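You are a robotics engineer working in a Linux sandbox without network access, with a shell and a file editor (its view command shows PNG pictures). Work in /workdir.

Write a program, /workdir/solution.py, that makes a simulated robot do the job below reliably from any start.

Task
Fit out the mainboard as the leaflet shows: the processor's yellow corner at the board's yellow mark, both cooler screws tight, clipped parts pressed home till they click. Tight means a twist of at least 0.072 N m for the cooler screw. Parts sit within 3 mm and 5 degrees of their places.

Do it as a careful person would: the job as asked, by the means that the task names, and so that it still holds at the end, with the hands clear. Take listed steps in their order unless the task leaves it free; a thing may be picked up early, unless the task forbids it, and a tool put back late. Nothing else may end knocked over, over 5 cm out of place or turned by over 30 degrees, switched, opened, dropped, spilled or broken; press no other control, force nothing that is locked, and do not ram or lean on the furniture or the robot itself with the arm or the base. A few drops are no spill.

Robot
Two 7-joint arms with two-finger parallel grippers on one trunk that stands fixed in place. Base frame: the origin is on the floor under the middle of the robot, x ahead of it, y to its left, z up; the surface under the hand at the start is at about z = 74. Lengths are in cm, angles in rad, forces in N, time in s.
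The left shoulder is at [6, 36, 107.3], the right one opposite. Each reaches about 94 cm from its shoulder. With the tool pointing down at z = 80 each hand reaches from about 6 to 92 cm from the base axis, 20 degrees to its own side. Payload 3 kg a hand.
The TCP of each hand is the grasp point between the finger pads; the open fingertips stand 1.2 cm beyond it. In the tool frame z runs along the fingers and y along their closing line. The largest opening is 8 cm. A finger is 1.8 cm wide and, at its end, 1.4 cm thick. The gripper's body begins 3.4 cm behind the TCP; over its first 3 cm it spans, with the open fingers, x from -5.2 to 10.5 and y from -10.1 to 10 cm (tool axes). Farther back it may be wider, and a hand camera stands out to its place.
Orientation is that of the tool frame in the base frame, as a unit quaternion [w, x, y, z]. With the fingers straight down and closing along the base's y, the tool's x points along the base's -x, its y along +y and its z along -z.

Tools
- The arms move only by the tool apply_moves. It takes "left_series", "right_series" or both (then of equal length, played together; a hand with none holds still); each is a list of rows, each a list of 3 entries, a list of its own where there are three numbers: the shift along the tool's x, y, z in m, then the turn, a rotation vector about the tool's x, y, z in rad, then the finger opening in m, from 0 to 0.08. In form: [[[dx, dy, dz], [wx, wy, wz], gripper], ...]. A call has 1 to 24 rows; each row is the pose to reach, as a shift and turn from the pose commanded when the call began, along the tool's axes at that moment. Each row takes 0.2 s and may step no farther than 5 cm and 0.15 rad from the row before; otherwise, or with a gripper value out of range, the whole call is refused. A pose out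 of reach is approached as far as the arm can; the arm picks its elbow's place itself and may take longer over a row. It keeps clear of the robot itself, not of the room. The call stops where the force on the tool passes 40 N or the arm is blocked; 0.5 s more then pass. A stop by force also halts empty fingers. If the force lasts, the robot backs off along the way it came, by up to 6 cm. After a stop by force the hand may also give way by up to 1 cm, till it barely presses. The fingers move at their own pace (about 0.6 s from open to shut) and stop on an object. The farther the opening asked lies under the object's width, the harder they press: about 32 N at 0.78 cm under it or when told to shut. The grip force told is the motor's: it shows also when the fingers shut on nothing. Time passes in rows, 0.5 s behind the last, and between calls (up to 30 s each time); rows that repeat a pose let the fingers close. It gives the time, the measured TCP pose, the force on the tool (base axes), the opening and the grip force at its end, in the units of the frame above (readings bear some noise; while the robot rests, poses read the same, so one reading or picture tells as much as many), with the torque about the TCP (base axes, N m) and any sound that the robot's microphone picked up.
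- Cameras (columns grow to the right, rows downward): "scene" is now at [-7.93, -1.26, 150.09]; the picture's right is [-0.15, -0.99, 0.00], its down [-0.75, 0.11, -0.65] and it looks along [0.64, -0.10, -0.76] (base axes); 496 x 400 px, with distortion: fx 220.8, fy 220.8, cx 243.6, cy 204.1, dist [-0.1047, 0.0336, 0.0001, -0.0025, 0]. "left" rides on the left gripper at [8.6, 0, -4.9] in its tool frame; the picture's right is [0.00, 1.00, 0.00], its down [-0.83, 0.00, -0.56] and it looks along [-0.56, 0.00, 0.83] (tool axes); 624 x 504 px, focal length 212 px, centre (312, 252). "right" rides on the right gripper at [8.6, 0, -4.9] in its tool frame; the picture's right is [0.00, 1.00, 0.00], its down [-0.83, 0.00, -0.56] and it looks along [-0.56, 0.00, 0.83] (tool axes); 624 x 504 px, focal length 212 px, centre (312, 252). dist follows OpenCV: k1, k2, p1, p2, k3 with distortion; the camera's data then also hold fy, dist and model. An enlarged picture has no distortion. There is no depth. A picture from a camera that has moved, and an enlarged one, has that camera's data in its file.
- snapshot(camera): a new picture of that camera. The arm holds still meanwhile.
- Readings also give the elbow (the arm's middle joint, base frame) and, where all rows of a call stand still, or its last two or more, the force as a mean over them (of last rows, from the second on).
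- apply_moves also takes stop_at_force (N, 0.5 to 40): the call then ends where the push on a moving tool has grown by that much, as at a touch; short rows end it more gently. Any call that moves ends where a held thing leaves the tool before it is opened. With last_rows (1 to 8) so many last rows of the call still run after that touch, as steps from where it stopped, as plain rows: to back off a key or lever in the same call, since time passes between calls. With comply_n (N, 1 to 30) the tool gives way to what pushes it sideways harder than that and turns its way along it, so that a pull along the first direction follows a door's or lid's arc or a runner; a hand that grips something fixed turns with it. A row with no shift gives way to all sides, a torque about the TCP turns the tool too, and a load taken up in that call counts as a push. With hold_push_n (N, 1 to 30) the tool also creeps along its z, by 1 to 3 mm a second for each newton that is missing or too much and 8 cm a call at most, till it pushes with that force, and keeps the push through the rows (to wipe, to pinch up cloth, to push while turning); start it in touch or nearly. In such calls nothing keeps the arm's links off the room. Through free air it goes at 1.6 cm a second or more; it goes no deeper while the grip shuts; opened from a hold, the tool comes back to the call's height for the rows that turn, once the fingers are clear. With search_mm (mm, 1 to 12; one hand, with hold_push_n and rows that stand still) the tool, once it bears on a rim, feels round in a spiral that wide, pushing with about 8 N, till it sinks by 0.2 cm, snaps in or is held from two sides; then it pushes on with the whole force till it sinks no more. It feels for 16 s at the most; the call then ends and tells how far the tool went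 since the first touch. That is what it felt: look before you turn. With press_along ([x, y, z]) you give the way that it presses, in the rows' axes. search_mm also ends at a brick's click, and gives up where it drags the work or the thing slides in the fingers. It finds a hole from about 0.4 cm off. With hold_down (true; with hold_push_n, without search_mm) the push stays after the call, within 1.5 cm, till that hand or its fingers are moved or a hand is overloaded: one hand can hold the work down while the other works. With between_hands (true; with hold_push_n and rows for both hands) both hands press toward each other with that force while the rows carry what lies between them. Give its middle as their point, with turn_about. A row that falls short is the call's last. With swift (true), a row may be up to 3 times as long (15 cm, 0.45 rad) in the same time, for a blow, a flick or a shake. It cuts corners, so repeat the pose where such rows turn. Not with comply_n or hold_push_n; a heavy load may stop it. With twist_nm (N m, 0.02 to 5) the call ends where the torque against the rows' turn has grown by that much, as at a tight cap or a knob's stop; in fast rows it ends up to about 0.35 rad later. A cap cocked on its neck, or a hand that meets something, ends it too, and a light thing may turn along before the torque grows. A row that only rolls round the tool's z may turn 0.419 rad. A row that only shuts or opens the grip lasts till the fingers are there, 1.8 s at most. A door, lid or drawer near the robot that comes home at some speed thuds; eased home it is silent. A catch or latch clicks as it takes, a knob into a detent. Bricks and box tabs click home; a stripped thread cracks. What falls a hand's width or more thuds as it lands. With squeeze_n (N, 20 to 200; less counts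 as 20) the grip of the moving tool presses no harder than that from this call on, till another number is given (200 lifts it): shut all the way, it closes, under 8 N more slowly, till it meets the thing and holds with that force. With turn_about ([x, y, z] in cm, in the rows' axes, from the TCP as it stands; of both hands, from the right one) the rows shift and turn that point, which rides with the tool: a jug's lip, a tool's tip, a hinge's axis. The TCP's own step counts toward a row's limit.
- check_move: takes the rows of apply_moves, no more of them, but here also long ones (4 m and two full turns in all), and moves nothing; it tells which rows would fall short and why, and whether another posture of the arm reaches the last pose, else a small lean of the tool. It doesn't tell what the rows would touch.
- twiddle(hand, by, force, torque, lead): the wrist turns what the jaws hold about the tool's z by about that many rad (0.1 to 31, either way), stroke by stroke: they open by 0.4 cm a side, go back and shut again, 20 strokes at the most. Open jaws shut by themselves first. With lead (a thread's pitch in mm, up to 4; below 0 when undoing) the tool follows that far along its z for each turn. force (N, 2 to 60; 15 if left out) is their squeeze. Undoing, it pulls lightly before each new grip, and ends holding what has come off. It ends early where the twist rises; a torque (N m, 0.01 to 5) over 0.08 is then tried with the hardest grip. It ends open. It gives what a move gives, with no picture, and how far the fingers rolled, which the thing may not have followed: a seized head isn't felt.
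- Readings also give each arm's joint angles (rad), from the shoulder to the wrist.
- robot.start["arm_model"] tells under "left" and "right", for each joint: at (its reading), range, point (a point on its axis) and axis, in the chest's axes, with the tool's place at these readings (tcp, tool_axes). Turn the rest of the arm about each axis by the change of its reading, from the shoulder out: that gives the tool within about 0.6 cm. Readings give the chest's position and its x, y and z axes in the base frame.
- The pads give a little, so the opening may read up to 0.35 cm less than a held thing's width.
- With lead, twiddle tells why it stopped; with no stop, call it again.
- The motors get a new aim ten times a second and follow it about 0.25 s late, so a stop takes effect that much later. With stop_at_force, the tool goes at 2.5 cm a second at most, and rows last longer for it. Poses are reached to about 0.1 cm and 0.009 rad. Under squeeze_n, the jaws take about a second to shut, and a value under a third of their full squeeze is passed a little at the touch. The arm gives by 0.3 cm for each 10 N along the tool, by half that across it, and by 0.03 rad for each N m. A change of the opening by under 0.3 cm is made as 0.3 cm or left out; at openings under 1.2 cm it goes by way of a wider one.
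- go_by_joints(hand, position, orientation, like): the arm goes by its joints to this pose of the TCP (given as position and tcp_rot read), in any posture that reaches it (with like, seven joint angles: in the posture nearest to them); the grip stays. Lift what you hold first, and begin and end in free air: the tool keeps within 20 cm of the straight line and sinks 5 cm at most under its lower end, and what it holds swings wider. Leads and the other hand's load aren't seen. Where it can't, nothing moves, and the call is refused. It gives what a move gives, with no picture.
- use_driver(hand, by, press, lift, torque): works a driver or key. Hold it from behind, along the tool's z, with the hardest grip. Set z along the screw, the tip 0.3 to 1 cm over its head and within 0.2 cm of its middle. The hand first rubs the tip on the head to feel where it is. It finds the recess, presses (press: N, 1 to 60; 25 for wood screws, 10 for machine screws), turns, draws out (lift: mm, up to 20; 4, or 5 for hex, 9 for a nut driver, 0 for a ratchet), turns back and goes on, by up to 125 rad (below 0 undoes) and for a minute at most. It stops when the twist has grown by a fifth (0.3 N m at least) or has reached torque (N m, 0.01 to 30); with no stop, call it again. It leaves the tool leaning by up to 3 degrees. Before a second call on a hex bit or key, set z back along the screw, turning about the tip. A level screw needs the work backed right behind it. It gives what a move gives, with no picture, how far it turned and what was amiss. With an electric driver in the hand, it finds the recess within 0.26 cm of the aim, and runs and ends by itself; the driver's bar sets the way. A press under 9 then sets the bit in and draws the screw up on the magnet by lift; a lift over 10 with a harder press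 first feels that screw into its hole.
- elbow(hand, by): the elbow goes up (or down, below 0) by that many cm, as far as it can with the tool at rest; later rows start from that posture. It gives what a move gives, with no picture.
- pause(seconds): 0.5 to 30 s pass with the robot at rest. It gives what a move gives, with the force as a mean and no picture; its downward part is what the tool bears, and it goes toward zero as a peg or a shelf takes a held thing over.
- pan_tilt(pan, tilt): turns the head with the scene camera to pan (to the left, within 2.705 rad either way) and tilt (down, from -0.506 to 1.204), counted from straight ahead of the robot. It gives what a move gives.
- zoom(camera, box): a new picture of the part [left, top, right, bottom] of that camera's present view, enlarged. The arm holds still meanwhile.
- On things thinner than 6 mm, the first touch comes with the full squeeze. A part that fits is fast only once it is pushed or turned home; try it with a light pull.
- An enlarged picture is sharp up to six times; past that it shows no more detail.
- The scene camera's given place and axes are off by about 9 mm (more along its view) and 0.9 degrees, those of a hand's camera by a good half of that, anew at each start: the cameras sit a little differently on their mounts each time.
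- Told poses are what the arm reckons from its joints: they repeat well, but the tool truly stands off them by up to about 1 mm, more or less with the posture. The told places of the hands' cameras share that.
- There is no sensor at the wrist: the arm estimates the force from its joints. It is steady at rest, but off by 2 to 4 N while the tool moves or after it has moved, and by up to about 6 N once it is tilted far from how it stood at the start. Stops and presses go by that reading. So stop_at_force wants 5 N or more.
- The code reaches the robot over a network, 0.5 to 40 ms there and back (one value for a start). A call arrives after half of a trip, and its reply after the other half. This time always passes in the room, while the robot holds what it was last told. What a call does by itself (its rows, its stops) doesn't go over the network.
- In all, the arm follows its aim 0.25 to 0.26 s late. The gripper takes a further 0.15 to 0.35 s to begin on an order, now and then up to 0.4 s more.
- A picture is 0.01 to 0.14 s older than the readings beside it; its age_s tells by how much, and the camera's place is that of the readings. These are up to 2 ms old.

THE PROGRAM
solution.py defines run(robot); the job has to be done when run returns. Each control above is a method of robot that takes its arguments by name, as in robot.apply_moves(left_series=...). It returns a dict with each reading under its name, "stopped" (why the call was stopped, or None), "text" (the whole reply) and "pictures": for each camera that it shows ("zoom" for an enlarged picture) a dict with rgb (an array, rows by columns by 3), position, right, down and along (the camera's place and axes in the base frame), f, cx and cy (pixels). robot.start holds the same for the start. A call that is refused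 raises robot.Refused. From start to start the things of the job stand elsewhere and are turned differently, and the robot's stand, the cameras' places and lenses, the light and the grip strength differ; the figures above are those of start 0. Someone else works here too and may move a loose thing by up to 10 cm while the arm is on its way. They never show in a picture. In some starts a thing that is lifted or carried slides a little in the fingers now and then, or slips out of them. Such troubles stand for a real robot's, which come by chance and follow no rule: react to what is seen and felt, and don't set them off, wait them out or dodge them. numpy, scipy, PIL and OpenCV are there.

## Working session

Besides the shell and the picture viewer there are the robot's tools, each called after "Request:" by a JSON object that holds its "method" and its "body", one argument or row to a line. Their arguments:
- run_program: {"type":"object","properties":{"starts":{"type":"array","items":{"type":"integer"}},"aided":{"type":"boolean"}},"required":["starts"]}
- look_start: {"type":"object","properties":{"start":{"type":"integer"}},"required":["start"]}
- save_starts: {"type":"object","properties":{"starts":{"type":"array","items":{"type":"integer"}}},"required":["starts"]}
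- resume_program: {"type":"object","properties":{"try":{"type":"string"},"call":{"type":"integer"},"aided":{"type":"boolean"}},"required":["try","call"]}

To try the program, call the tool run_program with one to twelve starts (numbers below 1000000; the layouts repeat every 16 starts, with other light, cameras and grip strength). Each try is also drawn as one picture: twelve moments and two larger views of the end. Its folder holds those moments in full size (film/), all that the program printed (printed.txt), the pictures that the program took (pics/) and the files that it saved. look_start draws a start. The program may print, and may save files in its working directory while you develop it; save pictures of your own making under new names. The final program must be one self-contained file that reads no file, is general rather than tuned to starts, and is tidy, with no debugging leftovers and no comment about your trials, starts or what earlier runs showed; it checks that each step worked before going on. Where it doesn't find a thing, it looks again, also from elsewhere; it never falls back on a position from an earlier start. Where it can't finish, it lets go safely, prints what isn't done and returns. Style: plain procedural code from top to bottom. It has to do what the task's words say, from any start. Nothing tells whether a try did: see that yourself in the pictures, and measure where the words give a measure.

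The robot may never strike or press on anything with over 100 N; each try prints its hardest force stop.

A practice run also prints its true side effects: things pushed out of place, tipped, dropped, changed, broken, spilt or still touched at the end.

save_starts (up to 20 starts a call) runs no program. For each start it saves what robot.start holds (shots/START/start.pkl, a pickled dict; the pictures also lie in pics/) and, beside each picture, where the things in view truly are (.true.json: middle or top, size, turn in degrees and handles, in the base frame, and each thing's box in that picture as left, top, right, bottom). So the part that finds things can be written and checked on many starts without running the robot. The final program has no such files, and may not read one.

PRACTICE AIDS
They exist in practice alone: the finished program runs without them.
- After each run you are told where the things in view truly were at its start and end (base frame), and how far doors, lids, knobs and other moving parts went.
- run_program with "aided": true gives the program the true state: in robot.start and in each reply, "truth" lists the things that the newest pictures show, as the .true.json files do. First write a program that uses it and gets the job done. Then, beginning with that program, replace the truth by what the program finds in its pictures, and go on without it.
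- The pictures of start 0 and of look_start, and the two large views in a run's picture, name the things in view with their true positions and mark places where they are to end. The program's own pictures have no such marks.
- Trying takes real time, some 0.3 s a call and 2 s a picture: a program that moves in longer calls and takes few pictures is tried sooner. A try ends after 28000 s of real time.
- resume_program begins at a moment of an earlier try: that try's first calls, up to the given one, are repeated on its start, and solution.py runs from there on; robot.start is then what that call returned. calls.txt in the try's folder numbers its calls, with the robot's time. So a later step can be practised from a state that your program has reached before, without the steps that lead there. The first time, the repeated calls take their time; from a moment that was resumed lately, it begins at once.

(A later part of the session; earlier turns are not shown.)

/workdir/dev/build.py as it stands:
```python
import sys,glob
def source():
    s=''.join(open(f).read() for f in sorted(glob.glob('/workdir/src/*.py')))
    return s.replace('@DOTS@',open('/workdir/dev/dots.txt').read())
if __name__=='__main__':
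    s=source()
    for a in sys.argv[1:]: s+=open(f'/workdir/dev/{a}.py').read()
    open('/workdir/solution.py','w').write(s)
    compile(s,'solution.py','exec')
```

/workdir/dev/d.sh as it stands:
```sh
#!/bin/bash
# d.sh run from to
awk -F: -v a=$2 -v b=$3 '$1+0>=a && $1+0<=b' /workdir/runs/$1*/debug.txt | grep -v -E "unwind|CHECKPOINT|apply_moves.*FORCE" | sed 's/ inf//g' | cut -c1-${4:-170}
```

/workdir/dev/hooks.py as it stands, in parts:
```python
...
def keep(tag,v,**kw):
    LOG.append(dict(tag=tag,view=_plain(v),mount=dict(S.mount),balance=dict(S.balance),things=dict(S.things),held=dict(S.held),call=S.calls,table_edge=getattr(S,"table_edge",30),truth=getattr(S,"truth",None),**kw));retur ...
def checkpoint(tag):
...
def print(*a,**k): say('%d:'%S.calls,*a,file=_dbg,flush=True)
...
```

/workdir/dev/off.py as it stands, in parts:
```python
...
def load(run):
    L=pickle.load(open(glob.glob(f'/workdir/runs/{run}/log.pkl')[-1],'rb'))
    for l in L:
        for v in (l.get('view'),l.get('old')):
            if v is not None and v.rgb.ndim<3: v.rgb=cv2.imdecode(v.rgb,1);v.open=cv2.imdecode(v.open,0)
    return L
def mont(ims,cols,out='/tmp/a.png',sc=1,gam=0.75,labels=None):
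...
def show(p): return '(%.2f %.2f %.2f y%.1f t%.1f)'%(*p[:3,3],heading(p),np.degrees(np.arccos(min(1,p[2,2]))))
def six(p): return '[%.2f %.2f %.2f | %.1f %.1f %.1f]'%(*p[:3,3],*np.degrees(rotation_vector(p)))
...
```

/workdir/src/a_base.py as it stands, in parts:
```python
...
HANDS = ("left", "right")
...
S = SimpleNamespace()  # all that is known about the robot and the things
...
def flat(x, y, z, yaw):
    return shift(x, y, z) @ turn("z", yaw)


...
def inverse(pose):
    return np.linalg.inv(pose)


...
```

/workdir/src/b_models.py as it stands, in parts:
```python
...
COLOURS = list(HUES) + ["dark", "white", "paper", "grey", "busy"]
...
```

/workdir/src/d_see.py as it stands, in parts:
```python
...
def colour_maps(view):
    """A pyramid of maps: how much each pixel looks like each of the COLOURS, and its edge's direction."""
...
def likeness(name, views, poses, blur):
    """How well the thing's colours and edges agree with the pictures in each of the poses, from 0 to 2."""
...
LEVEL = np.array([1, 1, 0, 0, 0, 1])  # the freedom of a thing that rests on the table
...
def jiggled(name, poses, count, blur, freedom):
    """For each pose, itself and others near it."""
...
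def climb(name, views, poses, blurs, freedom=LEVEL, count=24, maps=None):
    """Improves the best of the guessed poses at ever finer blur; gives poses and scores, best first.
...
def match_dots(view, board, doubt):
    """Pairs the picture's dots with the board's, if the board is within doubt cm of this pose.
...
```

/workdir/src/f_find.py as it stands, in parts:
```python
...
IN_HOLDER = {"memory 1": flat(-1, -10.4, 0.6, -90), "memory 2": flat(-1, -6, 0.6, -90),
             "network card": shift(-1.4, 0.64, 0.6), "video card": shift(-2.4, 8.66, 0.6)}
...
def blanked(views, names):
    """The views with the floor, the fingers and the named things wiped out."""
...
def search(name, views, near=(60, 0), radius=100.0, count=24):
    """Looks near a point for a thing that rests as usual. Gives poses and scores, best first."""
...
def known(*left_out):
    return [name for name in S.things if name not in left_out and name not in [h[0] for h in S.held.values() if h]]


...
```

Request:
{"method": "run_program", "body": {
  "starts": [224,225,229,232,233,234,236,237,238,239],
  "aided": true
}}

```text
start 224: the program ran to its end; ended at 1214 s after 867 calls; force stops 0; side effects: none; picture: runs/042_start224/film.png
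truly, at the start (base frame, cm): bare mainboard middle [58.6, -14.3, 76.1], turned 173.0 degrees; processor middle [49.0, 10.0, 75.7], turned -98.0 degrees; socket frame middle [48.8, 25.1, 74.4], turned 145.0 degrees; processor cooler middle [77.3, 13.7, 75.8], turned 142.0 degrees; tall regulator heat sink middle [58.9, 24.4, 75.1], turned 93.0 degrees; low regulator heat sink middle [58.6, 15.9, 74.7], turned 134.0 degrees; chipset heat sink middle [50.0, 34.4, 74.6], turned -69.0 degrees; drive heat sink middle [65.2, 15.9, 74.5], turned -102.0 degrees; cooler screw middle [58.1, 9.4, 74.4], turned 166.0 degrees; cooler screw middle [48.7, 1.4, 74.4], turned -116.0 degrees; cooler fan middle [73.0, 31.4, 74.7], turned 85.0 degrees; memory stick middle [48.7, -44.0, 76.3], turned -171.0 degrees; memory stick middle [53.0, -43.4, 76.3], turned -171.0 degrees; video card middle [64.0, -52.2, 75.6], turned -22.0 degrees; network card middle [59.1, -43.0, 77.6], turned -81.0 degrees; card holder middle [59.2, -43.4, 75.4], turned -81.0 degrees
truly, at the end (base frame, cm): bare mainboard middle [58.6, -14.0, 76.1], turned 173.0 degrees; processor middle [59.5, -18.2, 76.1], turned 173.0 degrees; socket frame middle [59.5, -18.2, 76.0], turned 173.0 degrees; processor cooler middle [59.4, -18.2, 78.1], turned -7.0 degrees; tall regulator heat sink middle [66.6, -19.4, 76.9], turned 173.0 degrees; low regulator heat sink middle [58.9, -22.9, 76.5], turned -7.0 degrees; chipset heat sink middle [51.4, -6.3, 76.4], turned -7.0 degrees; drive heat sink middle [62.3, -13.1, 76.3], turned -7.0 degrees; cooler screw middle [54.8, -17.6, 76.6], turned 58.0 degrees; cooler screw middle [64.1, -18.7, 76.6], turned -136.0 degrees; cooler fan middle [59.4, -18.2, 80.1], turned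 -97.0 degrees; memory stick middle [51.7, -16.0, 77.6], turned 173.0 degrees; memory stick middle [49.3, -15.7, 77.6], turned 173.0 degrees; video card middle [60.7, -8.9, 79.2], turned 173.0 degrees; network card middle [65.1, -5.4, 78.8], turned 173.0 degrees; card holder middle [59.1, -43.4, 75.4], turned -81.0 degrees
117 the frame is no longer where it was
867 ALL DONE

start 225: the program ran to its end; ended at 1233 s after 877 calls; force stops 0; side effects: none; picture: runs/042_start225/film.png
truly, at the start (base frame, cm): bare mainboard middle [58.8, -0.1, 76.1], turned 86.0 degrees; processor middle [47.0, 18.7, 75.7], turned -103.0 degrees; socket frame middle [51.2, 41.6, 74.4], turned -92.0 degrees; processor cooler middle [69.2, 34.4, 75.8], turned -98.0 degrees; tall regulator heat sink middle [54.9, 51.4, 75.1], turned -6.0 degrees; low regulator heat sink middle [53.5, 28.8, 74.7], turned -72.0 degrees; chipset heat sink middle [66.8, 45.4, 74.6], turned -90.0 degrees; drive heat sink middle [45.3, 29.3, 74.5], turned -135.0 degrees; cooler screw middle [68.3, 25.1, 74.4], turned -43.0 degrees; cooler screw middle [68.9, 20.8, 74.4], turned -27.0 degrees; cooler fan middle [78.4, 21.5, 74.7], turned -105.0 degrees; memory stick middle [46.8, -24.0, 76.3], turned 180.0 degrees; memory stick middle [51.2, -24.0, 76.3], turned 180.0 degrees; video card middle [71.6, -22.3, 75.5], turned -142.0 degrees; network card middle [57.1, -24.5, 77.6], turned -90.0 degrees; screw block middle [60.3, 19.5, 74.7], turned 0.0 degrees
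truly, at the end (base frame, cm): bare mainboard middle [58.8, -0.1, 76.1], turned 86.0 degrees; processor middle [54.7, -1.2, 76.1], turned 87.0 degrees; socket frame middle [54.7, -1.2, 76.0], turned 176.0 degrees; processor cooler middle [54.7, -1.3, 78.1], turned -94.0 degrees; tall regulator heat sink middle [53.9, -8.4, 76.9], turned -94.0 degrees; low regulator heat sink middle [49.9, -0.9, 76.5], turned -93.0 degrees; chipset heat sink middle [66.1, 7.5, 76.4], turned 87.0 degrees; drive heat sink middle [60.0, -3.8, 76.3], turned -94.0 degrees; cooler screw middle [55.0, 3.4, 76.6], turned -22.0 degrees; cooler screw middle [54.4, -5.9, 76.6], turned -38.0 degrees; cooler fan middle [54.7, -1.3, 80.1], turned 86.0 degrees; memory stick middle [56.4, 6.7, 77.6], turned 86.0 degrees; memory stick middle [56.6, 9.1, 77.6], turned 86.0 degrees; video card middle [64.1, -1.9, 79.2], turned 86.0 degrees; network card middle [67.8, -6.1, 78.8], turned 87.0 degrees; card holder middle [56.7, -45.1, 75.4], turned -121.0 degrees
718 the right hand has no clear way
726 the right hand has no clear way
764 the other hand did not get hold of the video card
877 ALL DONE

start 229: the program ran to its end; ended at 1055 s after 759 calls; force stops 0; side effects: none; picture: runs/042_start229/film.png
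truly, at the start (base frame, cm): bare mainboard middle [55.7, -10.1, 76.1], turned 4.0 degrees; processor middle [44.9, 7.0, 75.7], turned -81.0 degrees; socket frame middle [45.0, 21.2, 74.4], turned -138.0 degrees; processor cooler middle [73.7, 11.1, 75.8], turned -107.0 degrees; tall regulator heat sink middle [54.3, 20.3, 75.1], turned -86.0 degrees; low regulator heat sink middle [76.9, -4.8, 74.7], turned 18.0 degrees; chipset heat sink middle [56.4, 39.6, 74.6], turned -96.0 degrees; drive heat sink middle [72.6, 33.7, 74.5], turned 76.0 degrees; cooler screw middle [53.9, 6.5, 75.5], turned -71.0 degrees; cooler screw middle [56.3, 16.2, 74.4], turned 82.0 degrees; cooler fan middle [56.7, 30.2, 74.7], turned -37.0 degrees; memory stick middle [47.8, -34.6, 76.3], turned 165.0 degrees; memory stick middle [52.1, -35.7, 76.3], turned 165.0 degrees; video card middle [61.1, -42.9, 77.0], turned 76.0 degrees; network card middle [57.7, -37.7, 77.6], turned -105.0 degrees; processor rest middle [44.9, 7.0, 74.7], turned -81.0 degrees
truly, at the end (base frame, cm): bare mainboard middle [55.7, -10.1, 76.1], turned 4.0 degrees; processor middle [54.0, -6.1, 76.1], turned 4.0 degrees; socket frame middle [54.0, -6.2, 76.0], turned 4.0 degrees; processor cooler middle [54.0, -6.2, 78.1], turned 4.0 degrees; tall regulator heat sink middle [46.8, -6.3, 76.9], turned 4.0 degrees; low regulator heat sink middle [53.7, -1.4, 76.5], turned 4.0 degrees; chipset heat sink middle [64.1, -16.3, 76.4], turned 4.0 degrees; drive heat sink middle [52.2, -11.7, 76.3], turned 4.0 degrees; cooler screw middle [49.3, -6.5, 76.6], turned 53.0 degrees; cooler fan middle [54.0, -6.2, 80.1], turned 4.0 degrees; memory stick middle [62.1, -6.8, 77.6], turned 4.0 degrees; memory stick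 middle [64.4, -6.7, 77.6], turned 4.0 degrees; video card middle [54.5, -15.5, 79.2], turned 4.0 degrees; network card middle [50.9, -19.8, 78.8], turned 4.0 degrees; card holder middle [57.7, -38.2, 75.4], turned -105.0 degrees; electric cross screwdriver middle [81.4, -51.2, 89.9], turned -100.0 degrees
truly, parts that move: way bar (green end pushed in: it drives in; red: o slides from -5 (shut) to 5 (open) mm: 5 at the start, 5 to 5 on the way, 5 at the end
123 the frame is no longer where it was
759 ALL DONE

start 232: the program ran to its end; ended at 1032 s after 761 calls; force stops 0; side effects: none; picture: runs/042_start232/film.png
truly, at the start (base frame, cm): bare mainboard middle [65.6, -0.7, 76.1], turned 0.0 degrees; processor middle [49.5, 20.0, 75.7], turned -114.0 degrees; socket frame middle [62.9, 38.3, 74.4], turned -15.0 degrees; processor cooler middle [68.8, 21.3, 75.8], turned -177.0 degrees; tall regulator heat sink middle [55.0, 35.4, 75.1], turned 25.0 degrees; low regulator heat sink middle [83.5, 25.7, 74.7], turned 54.0 degrees; chipset heat sink middle [47.6, 38.5, 74.6], turned -99.0 degrees; drive heat sink middle [43.0, 29.9, 74.5], turned 93.0 degrees; cooler screw middle [57.6, 24.0, 74.4], turned 167.0 degrees; cooler screw middle [50.8, 11.8, 74.4], turned 71.0 degrees; cooler fan middle [74.0, 35.6, 74.7], turned 27.0 degrees; memory stick middle [46.2, -28.7, 76.3], turned 177.0 degrees; memory stick middle [50.6, -29.0, 76.3], turned 177.0 degrees; video card middle [72.4, -17.6, 75.4], turned 150.0 degrees; network card middle [56.5, -29.9, 77.6], turned -93.0 degrees; card holder middle [56.6, -30.3, 75.4], turned -93.0 degrees
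truly, at the end (base frame, cm): bare mainboard middle [65.6, -0.7, 76.1], turned 0.0 degrees; processor middle [64.2, 3.3, 76.1], turned 0.0 degrees; socket frame middle [64.2, 3.3, 76.0], turned 0.0 degrees; processor cooler middle [64.2, 3.2, 78.1], turned 180.0 degrees; tall regulator heat sink middle [57.0, 3.7, 76.9], turned 0.0 degrees; low regulator heat sink middle [64.2, 8.1, 76.5], turned 0.0 degrees; chipset heat sink middle [73.6, -7.5, 76.4], turned 0.0 degrees; drive heat sink middle [62.0, -2.1, 76.3], turned 180.0 degrees; cooler screw middle [68.9, 3.3, 76.6], turned -120.0 degrees; cooler screw middle [59.5, 3.3, 76.6], turned 53.0 degrees; cooler fan middle [64.2, 3.2, 80.1], turned 90.0 degrees; memory stick middle [72.2, 2.1, 77.6], turned 0.0 degrees; memory stick middle [74.6, 2.1, 77.6], turned 0.0 degrees; video card middle [64.1, -6.1, 79.2], turned 0.0 degrees; network card middle [60.1, -10.1, 78.8], turned 0.0 degrees; electric cross screwdriver middle [75.0, -51.6, 89.9], turned -97.0 degrees
761 ALL DONE

start 233: the program ran to its end; ended at 1206 s after 881 calls; force stops 0; side effects: none; picture: runs/042_start233/film.png
truly, at the start (base frame, cm): bare mainboard middle [73.0, -0.8, 76.1], turned -90.0 degrees; processor middle [61.5, 27.1, 75.7], turned -78.0 degrees; socket frame middle [55.8, -11.0, 74.4], turned -61.0 degrees; processor cooler middle [81.9, 39.5, 75.8], turned -87.0 degrees; tall regulator heat sink middle [57.2, 16.8, 75.1], turned -136.0 degrees; low regulator heat sink middle [78.2, 51.8, 74.7], turned 176.0 degrees; chipset heat sink middle [64.9, 42.5, 74.6], turned 45.0 degrees; drive heat sink middle [56.6, 8.6, 74.5], turned 132.0 degrees; cooler fan middle [93.0, 36.7, 74.7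], turned -149.0 degrees; memory stick middle [63.3, -25.9, 76.3], turned 166.0 degrees; memory stick middle [67.6, -27.0, 76.3], turned 166.0 degrees; video card middle [75.6, -38.8, 75.7], turned 152.0 degrees; network card middle [73.2, -29.0, 77.6], turned -104.0 degrees; processor rest middle [61.5, 27.1, 74.7], turned -78.0 degrees; screw block middle [70.3, 19.5, 74.7], turned 0.0 degrees; card holder middle [73.2, -29.4, 75.4], turned -104.0 degrees
truly, at the end (base frame, cm): bare mainboard middle [72.3, -0.8, 76.1], turned -89.0 degrees; processor middle [76.2, 0.6, 76.1], turned -89.0 degrees; socket frame middle [76.2, 0.6, 76.0], turned -179.0 degrees; processor cooler middle [76.3, 0.6, 78.1], turned -89.0 degrees; tall regulator heat sink middle [76.6, 7.8, 76.9], turned 91.0 degrees; low regulator heat sink middle [81.1, 0.7, 76.5], turned 91.0 degrees; chipset heat sink middle [65.6, -8.9, 76.4], turned 91.0 degrees; drive heat sink middle [70.8, 2.7, 76.3], turned 91.0 degrees; cooler screw middle [76.2, 5.3, 76.6], turned -38.0 degrees; cooler fan middle [76.3, 0.6, 80.1], turned 91.0 degrees; memory stick middle [75.2, -7.4, 77.6], turned -89.0 degrees; memory stick middle [75.2, -9.8, 77.6], turned -89.0 degrees; video card middle [66.9, 0.6, 79.2], turned -89.0 degrees; network card middle [62.8, 4.5, 78.8], turned -89.0 degrees; processor rest middle [61.5, 27.1, 74.7], turned -78.0 degrees
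truly, parts that move: way bar (green end pushed in: it drives in; red: o slides from -5 (shut) to 5 (open) mm: 5 at the start, 5 to 5 on the way, 5 at the end; electric cross screwdriver shaft turns from 0 (shut) to 360 (open) degrees: -0 at the start, -4605.1 to -0 on the way, -4605.1 at the end
775 the video card has slipped out of the fingers
881 ALL DONE

start 234: the program ran to its end; ended at 2512 s after 1577 calls; force stops 2, the hardest at 109 N; side effects: main board leaflet is still touched; picture: runs/042_start234/film.png
truly, at the start (base frame, cm): bare mainboard middle [52.6, -13.8, 76.1], turned 6.0 degrees; processor middle [41.2, 6.2, 75.7], turned -101.0 degrees; socket frame middle [42.5, 20.2, 74.4], turned -64.0 degrees; processor cooler middle [67.3, 18.9, 75.8], turned 0.0 degrees; tall regulator heat sink middle [56.9, 37.3, 75.1], turned -135.0 degrees; low regulator heat sink middle [31.4, 5.2, 74.7], turned 120.0 degrees; chipset heat sink middle [69.9, 30.1, 74.6], turned -73.0 degrees; drive heat sink middle [65.2, 4.6, 74.5], turned -104.0 degrees; cooler screw middle [52.4, 11.2, 74.4], turned 122.0 degrees; cooler screw middle [70.4, -0.4, 74.4], turned 39.0 degrees; cooler fan middle [53.0, 27.0, 74.7], turned -135.0 degrees; memory stick middle [34.6, -42.4, 76.3], turned -177.0 degrees; memory stick middle [39.0, -42.2, 76.3], turned -177.0 degrees; video card middle [50.8, -48.0, 77.4], turned -179.0 degrees; network card middle [45.0, -42.2, 77.6], turned -87.0 degrees; cross screwdriver middle [73.6, -50.0, 84.1], turned -101.0 degrees
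truly, at the end (base frame, cm): bare mainboard middle [52.6, -13.8, 76.1], turned 6.0 degrees; processor middle [50.8, -9.9, 76.1], turned 6.0 degrees; socket frame middle [50.9, -9.9, 76.0], turned 5.0 degrees; processor cooler middle [50.8, -9.9, 78.1], turned 6.0 degrees; tall regulator heat sink middle [43.6, -10.2, 76.9], turned 6.0 degrees; low regulator heat sink middle [50.4, -5.1, 76.5], turned 6.0 degrees; chipset heat sink middle [61.3, -19.7, 76.4], turned -174.0 degrees; drive heat sink middle [49.2, -15.5, 76.3], turned 6.0 degrees; cooler screw middle [55.5, -9.4, 76.6], turned 50.0 degrees; cooler fan middle [50.8, -9.9, 80.1], turned -84.0 degrees; memory stick middle [58.9, -10.3, 77.6], turned 6.0 degrees; memory stick middle [39.0, -42.2, 76.3], turned -177.0 degrees; video card middle [50.8, -48.0, 77.4], turned -179.0 degrees; network card middle [45.0, -42.2, 77.6], turned -87.0 degrees; leaflet middle [96.1, -17.1, 87.7], turned -90.0 degrees; tool block middle [72.9, -54.1, 77.5], turned -101.0 degrees
56 the board's dots are not to be seen
116 the board's dots are not to be seen
819 the memory 1 is not to be seen
909 the memory 1 is not to be seen
997 the memory 1 is not to be seen
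1034 the right hand has met something
1186 the memory 1 is not to be seen
1449 the memory 2 is not to be seen
1538 the memory 2 is not to be seen
1577 the right hand has met something
enough

start 236: the program ran to its end; ended at 1118 s after 779 calls; force stops 1, the hardest at 57 N; side effects: none; picture: runs/042_start236/film.png
truly, at the start (base frame, cm): bare mainboard middle [60.3, -15.0, 76.1], turned -94.0 degrees; processor middle [48.8, 9.1, 75.7], turned -61.0 degrees; socket frame middle [50.8, 20.6, 74.4], turned -131.0 degrees; processor cooler middle [69.2, 19.2, 75.8], turned 119.0 degrees; tall regulator heat sink middle [84.3, 12.6, 75.1], turned -67.0 degrees; low regulator heat sink middle [56.9, 30.6, 74.7], turned -69.0 degrees; chipset heat sink middle [48.1, 37.2, 74.6], turned -32.0 degrees; drive heat sink middle [43.6, -10.6, 74.5], turned 53.0 degrees; cooler screw middle [48.4, 0.4, 74.4], turned -54.0 degrees; cooler fan middle [78.5, 32.4, 74.7], turned 107.0 degrees; memory stick middle [46.8, -39.0, 76.3], turned 180.0 degrees; memory stick middle [51.2, -39.0, 76.3], turned 180.0 degrees; video card middle [71.1, -34.3, 75.5], turned 72.0 degrees; network card middle [57.1, -39.5, 77.6], turned -90.0 degrees; processor rest middle [48.8, 9.1, 74.7], turned -61.0 degrees; card holder middle [57.2, -40.0, 75.4], turned -90.0 degrees
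truly, at the end (base frame, cm): bare mainboard middle [60.1, -15.0, 76.1], turned -94.0 degrees; processor middle [64.2, -13.8, 76.1], turned -94.0 degrees; socket frame middle [64.2, -13.8, 76.0], turned 177.0 degrees; processor cooler middle [64.3, -13.9, 78.1], turned 86.0 degrees; tall regulator heat sink middle [65.1, -6.7, 76.9], turned -94.0 degrees; low regulator heat sink middle [69.0, -14.1, 76.5], turned -94.0 degrees; chipset heat sink middle [52.9, -22.6, 76.4], turned -94.0 degrees; drive heat sink middle [59.0, -11.3, 76.3], turned 86.0 degrees; cooler screw middle [64.5, -9.1, 76.6], turned 146.0 degrees; cooler fan middle [64.3, -13.9, 80.1], turned -4.0 degrees; memory stick middle [62.5, -21.7, 77.6], turned -94.0 degrees; memory stick middle [62.4, -24.1, 77.6], turned -93.0 degrees; video card middle [54.9, -13.2, 79.2], turned -94.0 degrees; network card middle [51.1, -9.0, 78.8], turned -93.0 degrees; card holder middle [57.1, -40.0, 75.4], turned -90.0 degrees; electric cross screwdriver middle [86.5, -54.3, 89.9], turned -85.0 degrees
truly, parts that move: way bar (green end pushed in: it drives in; red: o slides from -5 (shut) to 5 (open) mm: 5 at the start, 5 to 5 on the way, 5 at the end
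779 ALL DONE

start 237: the program ran to its end; ended at 1297 s after 901 calls; force stops 0; side effects: none; picture: runs/042_start237/film.png
truly, at the start (base frame, cm): bare mainboard middle [64.4, -10.0, 76.1], turned 5.0 degrees; processor middle [55.6, 9.1, 75.7], turned -89.0 degrees; socket frame middle [67.9, 39.5, 74.4], turned -68.0 degrees; processor cooler middle [79.5, 15.5, 75.8], turned 21.0 degrees; tall regulator heat sink middle [60.2, 24.2, 75.1], turned -8.0 degrees; low regulator heat sink middle [78.7, 33.4, 74.7], turned 159.0 degrees; chipset heat sink middle [52.9, 21.0, 74.6], turned -47.0 degrees; drive heat sink middle [67.0, 18.3, 74.5], turned -93.0 degrees; cooler screw middle [58.2, 16.1, 74.4], turned 84.0 degrees; cooler screw middle [61.5, 17.7, 74.4], turned 105.0 degrees; cooler fan middle [54.6, 37.3, 74.7], turned 28.0 degrees; memory stick middle [50.1, -35.6, 76.3], turned -178.0 degrees; memory stick middle [54.5, -35.4, 76.3], turned -178.0 degrees; video card middle [74.6, -32.3, 75.5], turned 51.0 degrees; network card middle [60.5, -35.7, 77.6], turned -88.0 degrees; processor rest middle [55.6, 9.1, 74.7], turned -89.0 degrees
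truly, at the end (base frame, cm): bare mainboard middle [64.3, -9.7, 76.1], turned 4.0 degrees; processor middle [62.6, -5.8, 76.1], turned 4.0 degrees; socket frame middle [62.6, -5.8, 76.0], turned 94.0 degrees; processor cooler middle [62.6, -5.8, 78.1], turned 4.0 degrees; tall regulator heat sink middle [55.4, -6.0, 76.9], turned -176.0 degrees; low regulator heat sink middle [62.2, -1.0, 76.5], turned 4.0 degrees; chipset heat sink middle [72.8, -15.9, 76.4], turned 5.0 degrees; drive heat sink middle [60.8, -11.4, 76.3], turned -176.0 degrees; cooler screw middle [57.9, -6.2, 76.7], turned 32.0 degrees; cooler screw middle [67.3, -5.5, 76.6], turned -1.0 degrees; cooler fan middle [62.6, -5.8, 80.1], turned 94.0 degrees; memory stick middle [70.6, -6.4, 77.6], turned 4.0 degrees; memory stick middle [73.0, -6.2, 77.6], turned 4.0 degrees; video card middle [74.6, -32.3, 75.5], turned 50.0 degrees; network card middle [66.1, -27.7, 75.3], turned -90.0 degrees; card holder middle [60.5, -36.2, 75.4], turned -88.0 degrees
167 the low sink has slipped out of the fingers
743 the network card has slipped out of the fingers
771 the fingers met something
783 the fingers met something
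808 the fingers met something
821 the fingers met something
835 the fingers met something
874 the fingers met something
887 the fingers met something
901 the fingers met something
enough

start 238: the program ran to its end; ended at 1536 s after 962 calls; force stops 0; side effects: none; picture: runs/042_start238/film.png
truly, at the start (base frame, cm): bare mainboard middle [64.3, -2.9, 76.1], turned -88.0 degrees; processor middle [54.0, 15.0, 75.7], turned -89.0 degrees; socket frame middle [48.8, 26.8, 74.4], turned 57.0 degrees; processor cooler middle [89.9, 25.7, 75.8], turned 73.0 degrees; tall regulator heat sink middle [49.1, 46.5, 75.1], turned 150.0 degrees; low regulator heat sink middle [84.7, 43.1, 74.7], turned 9.0 degrees; chipset heat sink middle [66.8, 22.8, 74.6], turned 177.0 degrees; drive heat sink middle [64.5, 41.4, 74.5], turned 114.0 degrees; cooler screw middle [56.6, 21.0, 74.4], turned -78.0 degrees; cooler screw middle [75.3, 18.0, 74.4], turned -37.0 degrees; cooler fan middle [74.6, 39.1, 74.7], turned 40.0 degrees; memory stick middle [53.1, -33.2, 76.3], turned -167.0 degrees; memory stick middle [57.3, -32.2, 76.3], turned -167.0 degrees; video card middle [70.7, -29.5, 78.0], turned -77.0 degrees; network card middle [63.3, -31.4, 77.6], turned -77.0 degrees; processor rest middle [54.0, 15.0, 74.7], turned -89.0 degrees
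truly, at the end (base frame, cm): bare mainboard middle [64.3, -2.9, 76.1], turned -88.0 degrees; processor middle [68.3, -1.3, 76.1], turned -88.0 degrees; socket frame middle [68.3, -1.3, 76.0], turned 2.0 degrees; processor cooler middle [89.9, 25.7, 75.8], turned 73.0 degrees; tall regulator heat sink middle [68.4, 5.9, 76.9], turned 92.0 degrees; low regulator heat sink middle [73.1, -1.2, 76.5], turned 92.0 degrees; chipset heat sink middle [57.8, -11.1, 76.4], turned -88.0 degrees; drive heat sink middle [62.8, 0.6, 76.3], turned 92.0 degrees; cooler screw middle [56.6, 21.0, 74.4], turned -78.0 degrees; cooler fan middle [74.6, 39.1, 74.7], turned 40.0 degrees; memory stick middle [53.1, -33.2, 76.3], turned -167.0 degrees; memory stick middle [57.3, -32.2, 76.3], turned -167.0 degrees; video card middle [70.7, -29.5, 78.0], turned -77.0 degrees; network card middle [63.3, -31.4, 77.6], turned -77.0 degrees; leaflet middle [94.6, -6.5, 87.3], turned -88.0 degrees; cross screwdriver middle [86.8, -40.1, 84.1], turned -68.0 degrees
113 the frame is no longer where it was
342 the chipset sink has slipped out of the fingers
480 the cooler is not to be seen
551 the cooler is not to be seen
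611 the cooler is not to be seen
671 the cooler is not to be seen
729 the cooler is not to be seen
789 no hand can take the cooler
871 the cooler is not to be seen
962 the fingers did not get hold of the cooler
enough

start 239: the program ran to its end; ended at 1006 s after 757 calls; force stops 0; side effects: none; picture: runs/042_start239/film.png
truly, at the start (base frame, cm): bare mainboard middle [56.7, -15.0, 76.1], turned 85.0 degrees; processor middle [54.2, 3.8, 75.7], turned -90.0 degrees; socket frame middle [86.3, 20.8, 74.4], turned -78.0 degrees; processor cooler middle [78.8, 5.3, 75.8], turned 65.0 degrees; tall regulator heat sink middle [59.6, 29.3, 75.1], turned -49.0 degrees; low regulator heat sink middle [54.0, 19.5, 74.7], turned -112.0 degrees; chipset heat sink middle [69.1, 36.2, 74.6], turned -23.0 degrees; drive heat sink middle [60.6, 12.9, 74.5], turned 68.0 degrees; cooler fan middle [77.4, 22.4, 74.7], turned 174.0 degrees; memory stick middle [57.2, -42.8, 76.3], turned -179.0 degrees; memory stick middle [61.6, -42.7, 76.3], turned -179.0 degrees; video card middle [78.8, -19.9, 75.1], turned 109.0 degrees; network card middle [67.6, -43.1, 77.6], turned -89.0 degrees; screw block middle [65.3, 4.5, 74.7], turned 0.0 degrees; processor rest middle [54.2, 3.8, 74.7], turned -90.0 degrees; card holder middle [67.7, -43.6, 75.4], turned -89.0 degrees
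truly, at the end (base frame, cm): bare mainboard middle [56.7, -15.0, 76.1], turned 85.0 degrees; processor middle [52.5, -16.0, 76.1], turned 85.0 degrees; socket frame middle [52.5, -16.0, 76.0], turned -6.0 degrees; processor cooler middle [52.5, -16.0, 78.1], turned -96.0 degrees; tall regulator heat sink middle [51.5, -23.1, 76.9], turned -95.0 degrees; low regulator heat sink middle [47.8, -15.6, 76.5], turned -96.0 degrees; chipset heat sink middle [64.2, -7.7, 76.4], turned -95.0 degrees; drive heat sink middle [57.7, -18.7, 76.3], turned 85.0 degrees; cooler screw middle [52.1, -20.7, 76.6], turned -44.0 degrees; cooler screw middle [53.0, -11.3, 76.6], turned 126.0 degrees; cooler fan middle [52.5, -16.0, 80.1], turned 174.0 degrees; memory stick middle [54.5, -8.2, 77.6], turned 84.0 degrees; memory stick middle [54.7, -5.8, 77.6], turned 85.0 degrees; video card middle [61.8, -17.0, 79.2], turned 84.0 degrees; network card middle [65.5, -21.3, 78.8], turned 85.0 degrees; card holder middle [67.6, -43.6, 75.4], turned -89.0 degrees
truly, parts that move: way bar (green end pushed in: it drives in; red: o slides from -5 (shut) to 5 (open) mm: 5 at the start, 5 to 5 on the way, 5 at the end; electric cross screwdriver shaft turns from 0 (shut) to 360 (open) degrees: -0 at the start, -4702.3 to -0 on the way, -4702.3 at the end
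757 ALL DONE
```

```bash
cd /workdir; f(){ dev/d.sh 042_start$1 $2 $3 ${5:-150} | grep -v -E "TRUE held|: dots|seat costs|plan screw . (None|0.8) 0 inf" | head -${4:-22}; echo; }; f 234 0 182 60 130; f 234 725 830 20
```

```text
20: stand [1.27 1.17 0.94] (71.08 -54.20 74.00 y-100.8 t0.0)
20: leaflet [0.96 0.96 0.95] (90.16 -15.34 74.40 y-3.7 t30.0)
20: video card [0.7  0.68 0.68] (82.97 -36.45 76.30 y2.1 t90.0)
20: block [1.4  1.38 0.99] (50.79 5.34 74.00 y-179.3 t0.0)
20: rest [1.07 1.07 1.07] (41.60 7.00 74.00 y168.7 t0.0)
20: frame [1.42 1.41 1.41] (42.94 21.13 74.00 y26.4 t0.0)
20: low sink [1.38 1.33 0.91] (31.75 6.07 74.00 y121.0 t0.0)
20: tall sink [1.41 1.37] (57.32 38.26 74.00 y44.7 t0.0)
20: drive sink [1.12 1.11 0.95] (65.73 5.53 74.00 y77.4 t0.0)
20: chipset sink [1.29 1.28 0.95] (70.27 30.93 74.00 y107.3 t0.0)
20: fan [1.17 1.13 1.12] (53.48 27.79 74.00 y135.1 t0.0)
20: cooler [0.95 0.92 0.78] (67.78 19.95 74.00 y1.5 t0.0)
26: right 0 0 None [ 0.229  0.264  0.227  2.218 -0.096  0.668  0.066]
29: right -60 20 None [-0.166  0.164  0.543  2.431  0.525  0.476 -1.595]
33: right -120 0 ('(53.81 -14.57 75.64 y5.3 t0.4)', 104) [ 0.476  0.161  0.023  2.361 -0.003  0.62  -2.049]
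37: right -30 -25 None [ 0.744  0.628 -0.199  1.656 -0.058  1.265 -0.394]
45: left 0 0 ('(53.52 -13.38 75.83 y5.6 t0.2)', 119) [ 0.599  0.677  0.253  1.56  -0.201  0.929  0.112]
48: left -60 20 ('(53.41 -14.20 75.89 y5.5 t0.1)', 130) [ 0.108  0.628  0.667  1.881 -0.091  0.609 -1.127]
52: left -120 0 ('(52.53 -14.65 75.81 y5.6 t0.2)', 129) [ 0.6    0.574  0.267  1.738 -0.185  0.855 -1.953]
56: left -30 -25 ('(53.45 -14.30 75.69 y5.5 t0.2)', 124) [ 0.997  1.066 -0.033  0.881 -0.276  1.511 -0.731]
56: Looking again: the board's dots are not to be seen
79: stand [1.3  1.18 1.18] (71.14 -54.17 74.00 y-100.9 t0.0)
79: leaflet [0.97 0.9  0.82] (89.94 -15.31 74.40 y-4.2 t30.0)
79: video card [0.7  0.7  0.63] (98.55 -45.54 76.30 y90.4 t90.0)
79: block [1.4  1.38] (50.81 5.42 74.00 y178.9 t0.0)
79: rest [1.07 1.06 1.06] (41.70 7.01 74.00 y-100.7 t0.0)
79: frame [1.37 1.37 1.36] (43.01 21.18 74.00 y25.2 t0.0)
79: low sink [1.36 1.31 1.1 ] (31.78 6.12 74.00 y119.9 t0.0)
79: tall sink [1.39 1.38] (57.39 38.21 74.00 y45.2 t0.0)
79: drive sink [1.1  1.08 1.08] (65.75 5.57 74.00 y77.2 t0.0)
79: chipset sink [1.31 1.3  0.96] (70.29 30.96 74.00 y106.8 t0.0)
79: fan [1.13 1.11 1.1 ] (53.55 27.80 74.00 y135.1 t0.0)
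79: cooler [0.98 0.96 0.95] (67.70 19.70 74.00 y1.1 t0.0)
86: right 0 0 None [ 0.035  0.286  0.421  2.211 -0.187  0.679  0.134]
89: right -60 20 None [-0.532  0.225  0.894  2.445  0.347  0.433 -1.475]
93: right -120 0 ('(53.81 -14.57 75.67 y5.2 t0.5)', 106) [ 0.459  0.166  0.04   2.356 -0.012  0.625 -2.042]
97: right -30 -25 None [ 0.742  0.628 -0.195  1.655 -0.063  1.267 -0.389]
105: left 0 0 ('(53.55 -13.39 75.83 y5.5 t0.1)', 119) [ 0.606  0.681  0.246  1.553 -0.194  0.932  0.11 ]
108: left -60 20 ('(53.44 -14.24 75.90 y5.5 t0.2)', 129) [ 0.108  0.63   0.665  1.876 -0.08   0.614 -1.14 ]
112: left -120 0 ('(52.54 -14.64 75.82 y5.6 t0.1)', 129) [ 0.6    0.576  0.269  1.737 -0.194  0.857 -1.944]
116: left -30 -25 ('(53.42 -14.29 75.71 y5.5 t0.0)', 125) [ 0.995  1.063 -0.031  0.888 -0.278  1.508 -0.726]
116: Looking again: the board's dots are not to be seen
139: stand [1.29 1.18 0.94] (71.09 -54.20 74.00 y-100.9 t0.0)
139: leaflet [0.93 0.76 0.74] (87.21 -15.31 74.40 y-0.0 t30.0)
139: video card [0.67 0.64 0.64] (82.86 -36.70 76.19 y6.1 t70.0)
139: block [1.41 1.39] (50.83 5.36 74.00 y178.7 t0.0)
139: rest [1.09 1.07 1.07] (41.70 6.99 74.00 y-100.2 t0.0)
139: frame [1.4  1.4  1.39] (42.94 21.15 74.00 y116.1 t0.0)
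139: low sink [1.39 1.33 1.19] (31.82 6.09 74.00 y120.1 t0.0)
139: tall sink [1.41 1.39] (57.33 38.27 74.00 y44.7 t0.0)
139: drive sink [1.1  1.08] (65.75 5.58 74.00 y77.2 t0.0)
139: chipset sink [1.29 1.28 0.92] (70.27 30.93 74.00 y106.4 t0.0)
139: fan [1.15 1.14 1.13] (53.49 27.81 74.00 y135.2 t0.0)
139: cooler [0.99 0.96 0.77] (67.71 19.59 74.00 y-0.2 t0.0)
146: right 0 0 None [ 0.03   0.283  0.428  2.215 -0.188  0.675  0.133]
149: right -60 20 None [-0.546  0.225  0.908  2.445  0.346  0.438 -1.471]
153: right -120 0 ('(53.81 -14.58 75.70 y5.3 t0.5)', 105) [ 0.466  0.161  0.033  2.36  -0.007  0.623 -2.044]
157: right -30 -25 ('(51.98 -14.89 76.17 y5.4 t0.2)', 59) [ 0.738  0.63  -0.194  1.651 -0.059  1.271 -0.393]
165: left 0 0 ('(53.55 -13.38 75.81 y5.5 t0.2)', 119) [ 0.609  0.677  0.241  1.557 -0.192  0.927  0.108]
168: left -60 20 ('(53.42 -14.22 75.91 y5.5 t0.1)', 129) [ 0.115  0.628  0.66   1.874 -0.075  0.618 -1.143]

726: moved holder (81.69 -25.06 74.00 y2.3 t0.0) (96.90 -10.65 74.00 y-3.6 t0.0)
726: moved memory 2 (80.93 -31.10 74.60 y-87.7 t0.0) (91.60 -39.58 74.60 y88.7 t0.0)
726: moved network card (80.26 -24.48 74.60 y2.3 t0.0) (79.33 -39.95 74.60 y-0.7 t0.0)
726: moved video card (81.89 -42.71 76.19 y-179.0 t70.0) (90.08 -39.84 76.30 y1.1 t90.0)
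739: TRUE moved leaflet [87.6, -18.9, 87.3] -92.0 0 first [ 85.4 -17.   87.3  -9.8   0. ]
743: inspect memory 1 (84.69 -12.83 74.60 y-8.3 t0.0) (82.01 -11.43 74.60 y-12.4 t0.0) 0.34 [0.244]
746: TRUE moved leaflet [93.6, -17.2, 87.3] -91.0 0 first [ 85.4 -17.   87.3  -9.8   0. ]
746: inspect memory 1 (84.69 -12.83 74.60 y-8.3 t0.0) (84.71 -12.77 74.49 y-8.4 t2.7) 0.36 [0.328]
750: inspect memory 1 (78.54 -24.87 74.60 y-2.1 t0.0) (82.05 -23.73 74.60 y-1.5 t0.0) 0.36 [0.294]
753: inspect memory 1 (78.54 -24.87 74.60 y-2.1 t0.0) (82.23 -23.06 76.84 y-2.5 t6.3) 0.33 [0.384]
756: inspect memory 1 (78.70 -18.69 74.60 y-2.0 t0.0) (82.32 -18.14 74.60 y-1.1 t0.0) 0.37 [0.273]
759: inspect memory 1 (78.70 -18.69 74.60 y-2.0 t0.0) (82.17 -19.28 75.53 y0.2 t5.3) 0.3 [0.256]
763: inspect memory 1 (78.78 -25.16 78.20 y-4.5 t39.6) (81.59 -26.62 78.73 y3.2 t42.9) 0.58 [0.423]
766: inspect memory 1 (78.78 -25.16 78.20 y-4.5 t39.6) (82.26 -24.55 78.74 y1.5 t35.6) 0.46 [0.509]
787: moved holder (96.90 -10.65 74.00 y-3.6 t0.0) (115.48 -18.68 74.00 y-44.9 t0.0)
787: moved memory 2 (91.60 -39.58 74.60 y88.7 t0.0) (90.18 -37.46 74.60 y91.7 t0.0)
787: moved network card (79.33 -39.95 74.60 y-0.7 t0.0) (85.87 -38.19 74.60 y0.9 t0.0)
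787: moved video card (90.08 -39.84 76.30 y1.1 t90.0) (101.39 -47.03 75.86 y92.9 t50.0)
794: inspect memory 1 (84.55 -14.27 74.55 y-1.1 t30.3) (84.51 -14.22 74.26 y-1.5 t31.3) 0.82 [0.494]
797: inspect memory 1 (84.55 -14.27 74.55 y-1.1 t30.3) (84.47 -14.23 74.34 y-1.5 t31.2) 0.43 [0.275]
```

```bash
cd /workdir; cat > /tmp/t.py <<'E'
exec(open('/workdir/dev/off.py').read())
L=load('042_start234');S.balance=[l for l in L if l['tag']=='board'][0]['balance'];print(S.balance)
A=[l for l in L if l['tag']=='survey'][:9];B=[l for l in L if l['tag']=='board'][:4]
ims=[l['view'].rgb for l in (A[0],A[1],A[2],A[8],B[0],B[1],B[2],B[3])]
mont(ims,4,sc=.55)
E
python3 /tmp/t.py; dev/d.sh 042_start234 170 200 | head -30 | cut -c1-120
```

```text
{'left': array([1.036, 1.004, 0.963], dtype=float32), 'right': array([0.98 , 1.014, 1.004], dtype=float32)}
172: left -120 0 ('(52.53 -14.64 75.82 y5.6 t0.2)', 130) [ 0.639  0.571  0.223  1.737 -0.157  0.852 -1.965]
176: left -30 -25 ('(53.44 -14.31 75.71 y5.6 t0.2)', 126) [ 1.03   1.066 -0.099  0.887 -0.218  1.504 -0.745]
176: stand [1.31 1.19 0.94] (72.79 -54.19 74.00 y-101.2 t0.0)
176: leaflet [0.86 0.84 0.82] (91.63 -15.48 74.40 y-1.8 t30.0)
176: video card [0.78 0.75 0.75] (81.89 -42.71 76.19 y-179.0 t70.0)
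176: block [1.49 1.46 1.14] (50.39 4.49 74.00 y-179.9 t0.0)
176: rest [1.09 1.08 1.08] (41.32 6.10 74.00 y-99.6 t0.0)
176: frame [1.5  1.49 1.48] (42.59 20.23 74.00 y-64.3 t0.0)
176: low sink [1.39 1.33 1.18] (31.43 5.21 74.00 y120.4 t0.0)
176: tall sink [1.41 1.39] (56.87 37.36 74.00 y44.9 t0.0)
176: drive sink [1.17 1.17] (65.33 4.66 74.00 y-103.6 t0.0)
176: chipset sink [1.37 1.33 0.93] (69.91 30.13 74.00 y-73.1 t0.0)
176: fan [1.23 1.22 1.2 ] (53.09 26.93 74.00 y134.6 t0.0)
176: cooler [1.06 1.03 0.79] (67.34 18.89 74.00 y0.4 t0.0)
180: inspect screw 1 (51.93 10.77 74.17 y0.0 t75.0) (52.14 11.76 74.17 y-58.5 t75.0) 0.75 [0.918]
187: inspect screw 2 (69.51 -0.54 74.17 y0.0 t75.0) (70.95 -0.06 74.17 y-142.1 t75.0) 0.56 [0.916]
190: inspect screw 2 (69.51 -0.54 74.17 y0.0 t75.0) (70.94 -0.06 74.20 y-157.5 t74.1) 0.7 [0.898]
199: inspect processor (41.32 6.10 75.50 y-99.6 t0.0) (41.25 6.20 75.51 y-101.6 t0.0) 0.98 [1.098]
199: yellow [0.512 0.011 0.008 0.006]
199: plan processor None 49 1.5
199: pick processor right [0.00 0.00 1.40 | -0.0 -0.0 -180.0] 3.55
```

View /tmp/a.png

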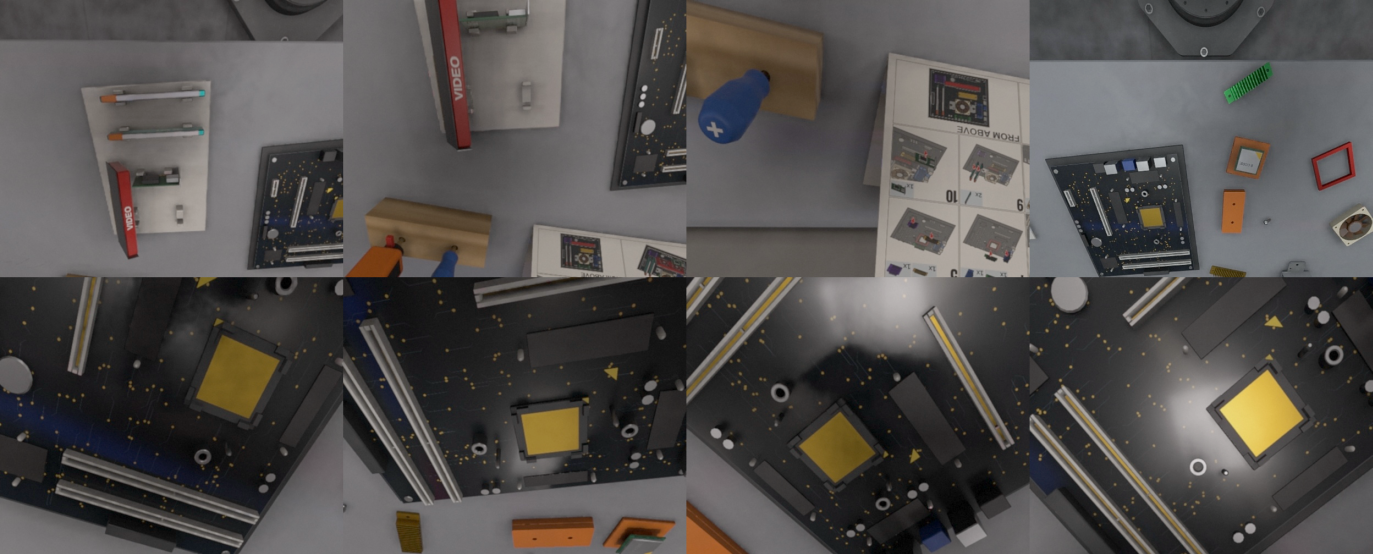

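```bash
cd /workdir; cat > /tmp/t.py <<'E'
exec(open('/workdir/dev/off.py').read())
L=load('042_start234');b=[l for l in L if l['tag']=='board']
S.mount,S.balance,S.held,S.table_edge=b[0]['mount'],b[0]['balance'],b[0]['held'],b[0]['table_edge']
for l in b[:8]:
    t=time.time();m=match_dots(l['view'],l['things']['board'],3);print(m and (show(m[0]),len(m[1])),round(time.time()-t,1),end='; ')
print(show(b[0]['things']['board']))
V=[l['view'] for l in L if l['tag']=='survey'][18:27]
l=[l for l in L if l['tag']=='processor'][0];print({h:six(inverse(S.mount[h])@l['mount'][h]) for h in HANDS});S.mount=l['mount'];S.things={k:l['things'][k] for k in('board','stand','driver')}
H=flat(45.0,-42.7,74,-87)
H=climb('holder',V,jiggled('holder',H[None],300,1,LEVEL)[0],[.5,.3,.15])[0][0];print(show(H))
for n in ('memory 1','memory 2','network card'): print(n,likeness(n,V,(H@IN_HOLDER[n])[None],.3))
print(likeness('holder',V,H[None],.3),likeness('holder',V,l['things']['holder'][None],.3))
p,s=search('memory',blanked(V,known()),count=64);print([show(x) for x in p[:5]],s[:5])
p,s=search('holder',blanked(V,known()),count=64);print([show(x) for x in p[:5]],s[:5])
m=colour_maps(V[0])[0].astype(np.float32)
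mont([V[0].rgb]+[255*m[...,COLOURS.index(c)] for c in('teal','white','orange')],2,sc=.6)
E
python3 /tmp/t.py
```

```text
('(51.32 -14.48 75.68 y5.4 t0.6)', 91) 0.3; ('(52.56 -15.23 75.20 y5.3 t0.6)', 90) 0.4; ('(53.81 -14.57 75.64 y5.3 t0.4)', 101) 0.5; ('(51.95 -14.87 76.27 y5.3 t0.6)', 103) 0.4; ('(53.52 -13.38 75.83 y5.6 t0.2)', 118) 0.5; ('(53.41 -14.20 75.89 y5.5 t0.1)', 129) 0.5; ('(52.54 -14.65 75.81 y5.5 t0.2)', 127) 0.5; ('(53.45 -14.30 75.69 y5.5 t0.1)', 123) 0.4; (53.05 -12.94 75.60 y5.5 t0.0)
{'left': '[-0.86 -0.33 0.01 | 0.2 -0.0 0.0]', 'right': '[-0.00 0.99 0.79 | -0.5 0.1 -0.1]'}
(44.91 -42.86 74.00 y-87.7 t0.0)
memory 1 [0.747]
memory 2 [0.772]
network card [0.781]
[0.512] [0.57]
['(90.67 -36.01 74.60 y90.9 t0.0)', '(79.20 -36.20 74.60 y91.1 t0.0)', '(89.92 -5.09 74.60 y80.3 t0.0)', '(84.42 -36.13 74.60 y91.0 t0.0)'] [0.956 0.926 0.922 0.85 ]
['(94.68 -6.72 74.00 y5.3 t0.0)', '(88.71 -14.35 74.00 y78.8 t0.0)', '(86.09 -27.87 74.00 y84.7 t0.0)', '(89.21 -18.35 74.00 y54.5 t0.0)'] [0.829 0.8   0.794 0.782]
```

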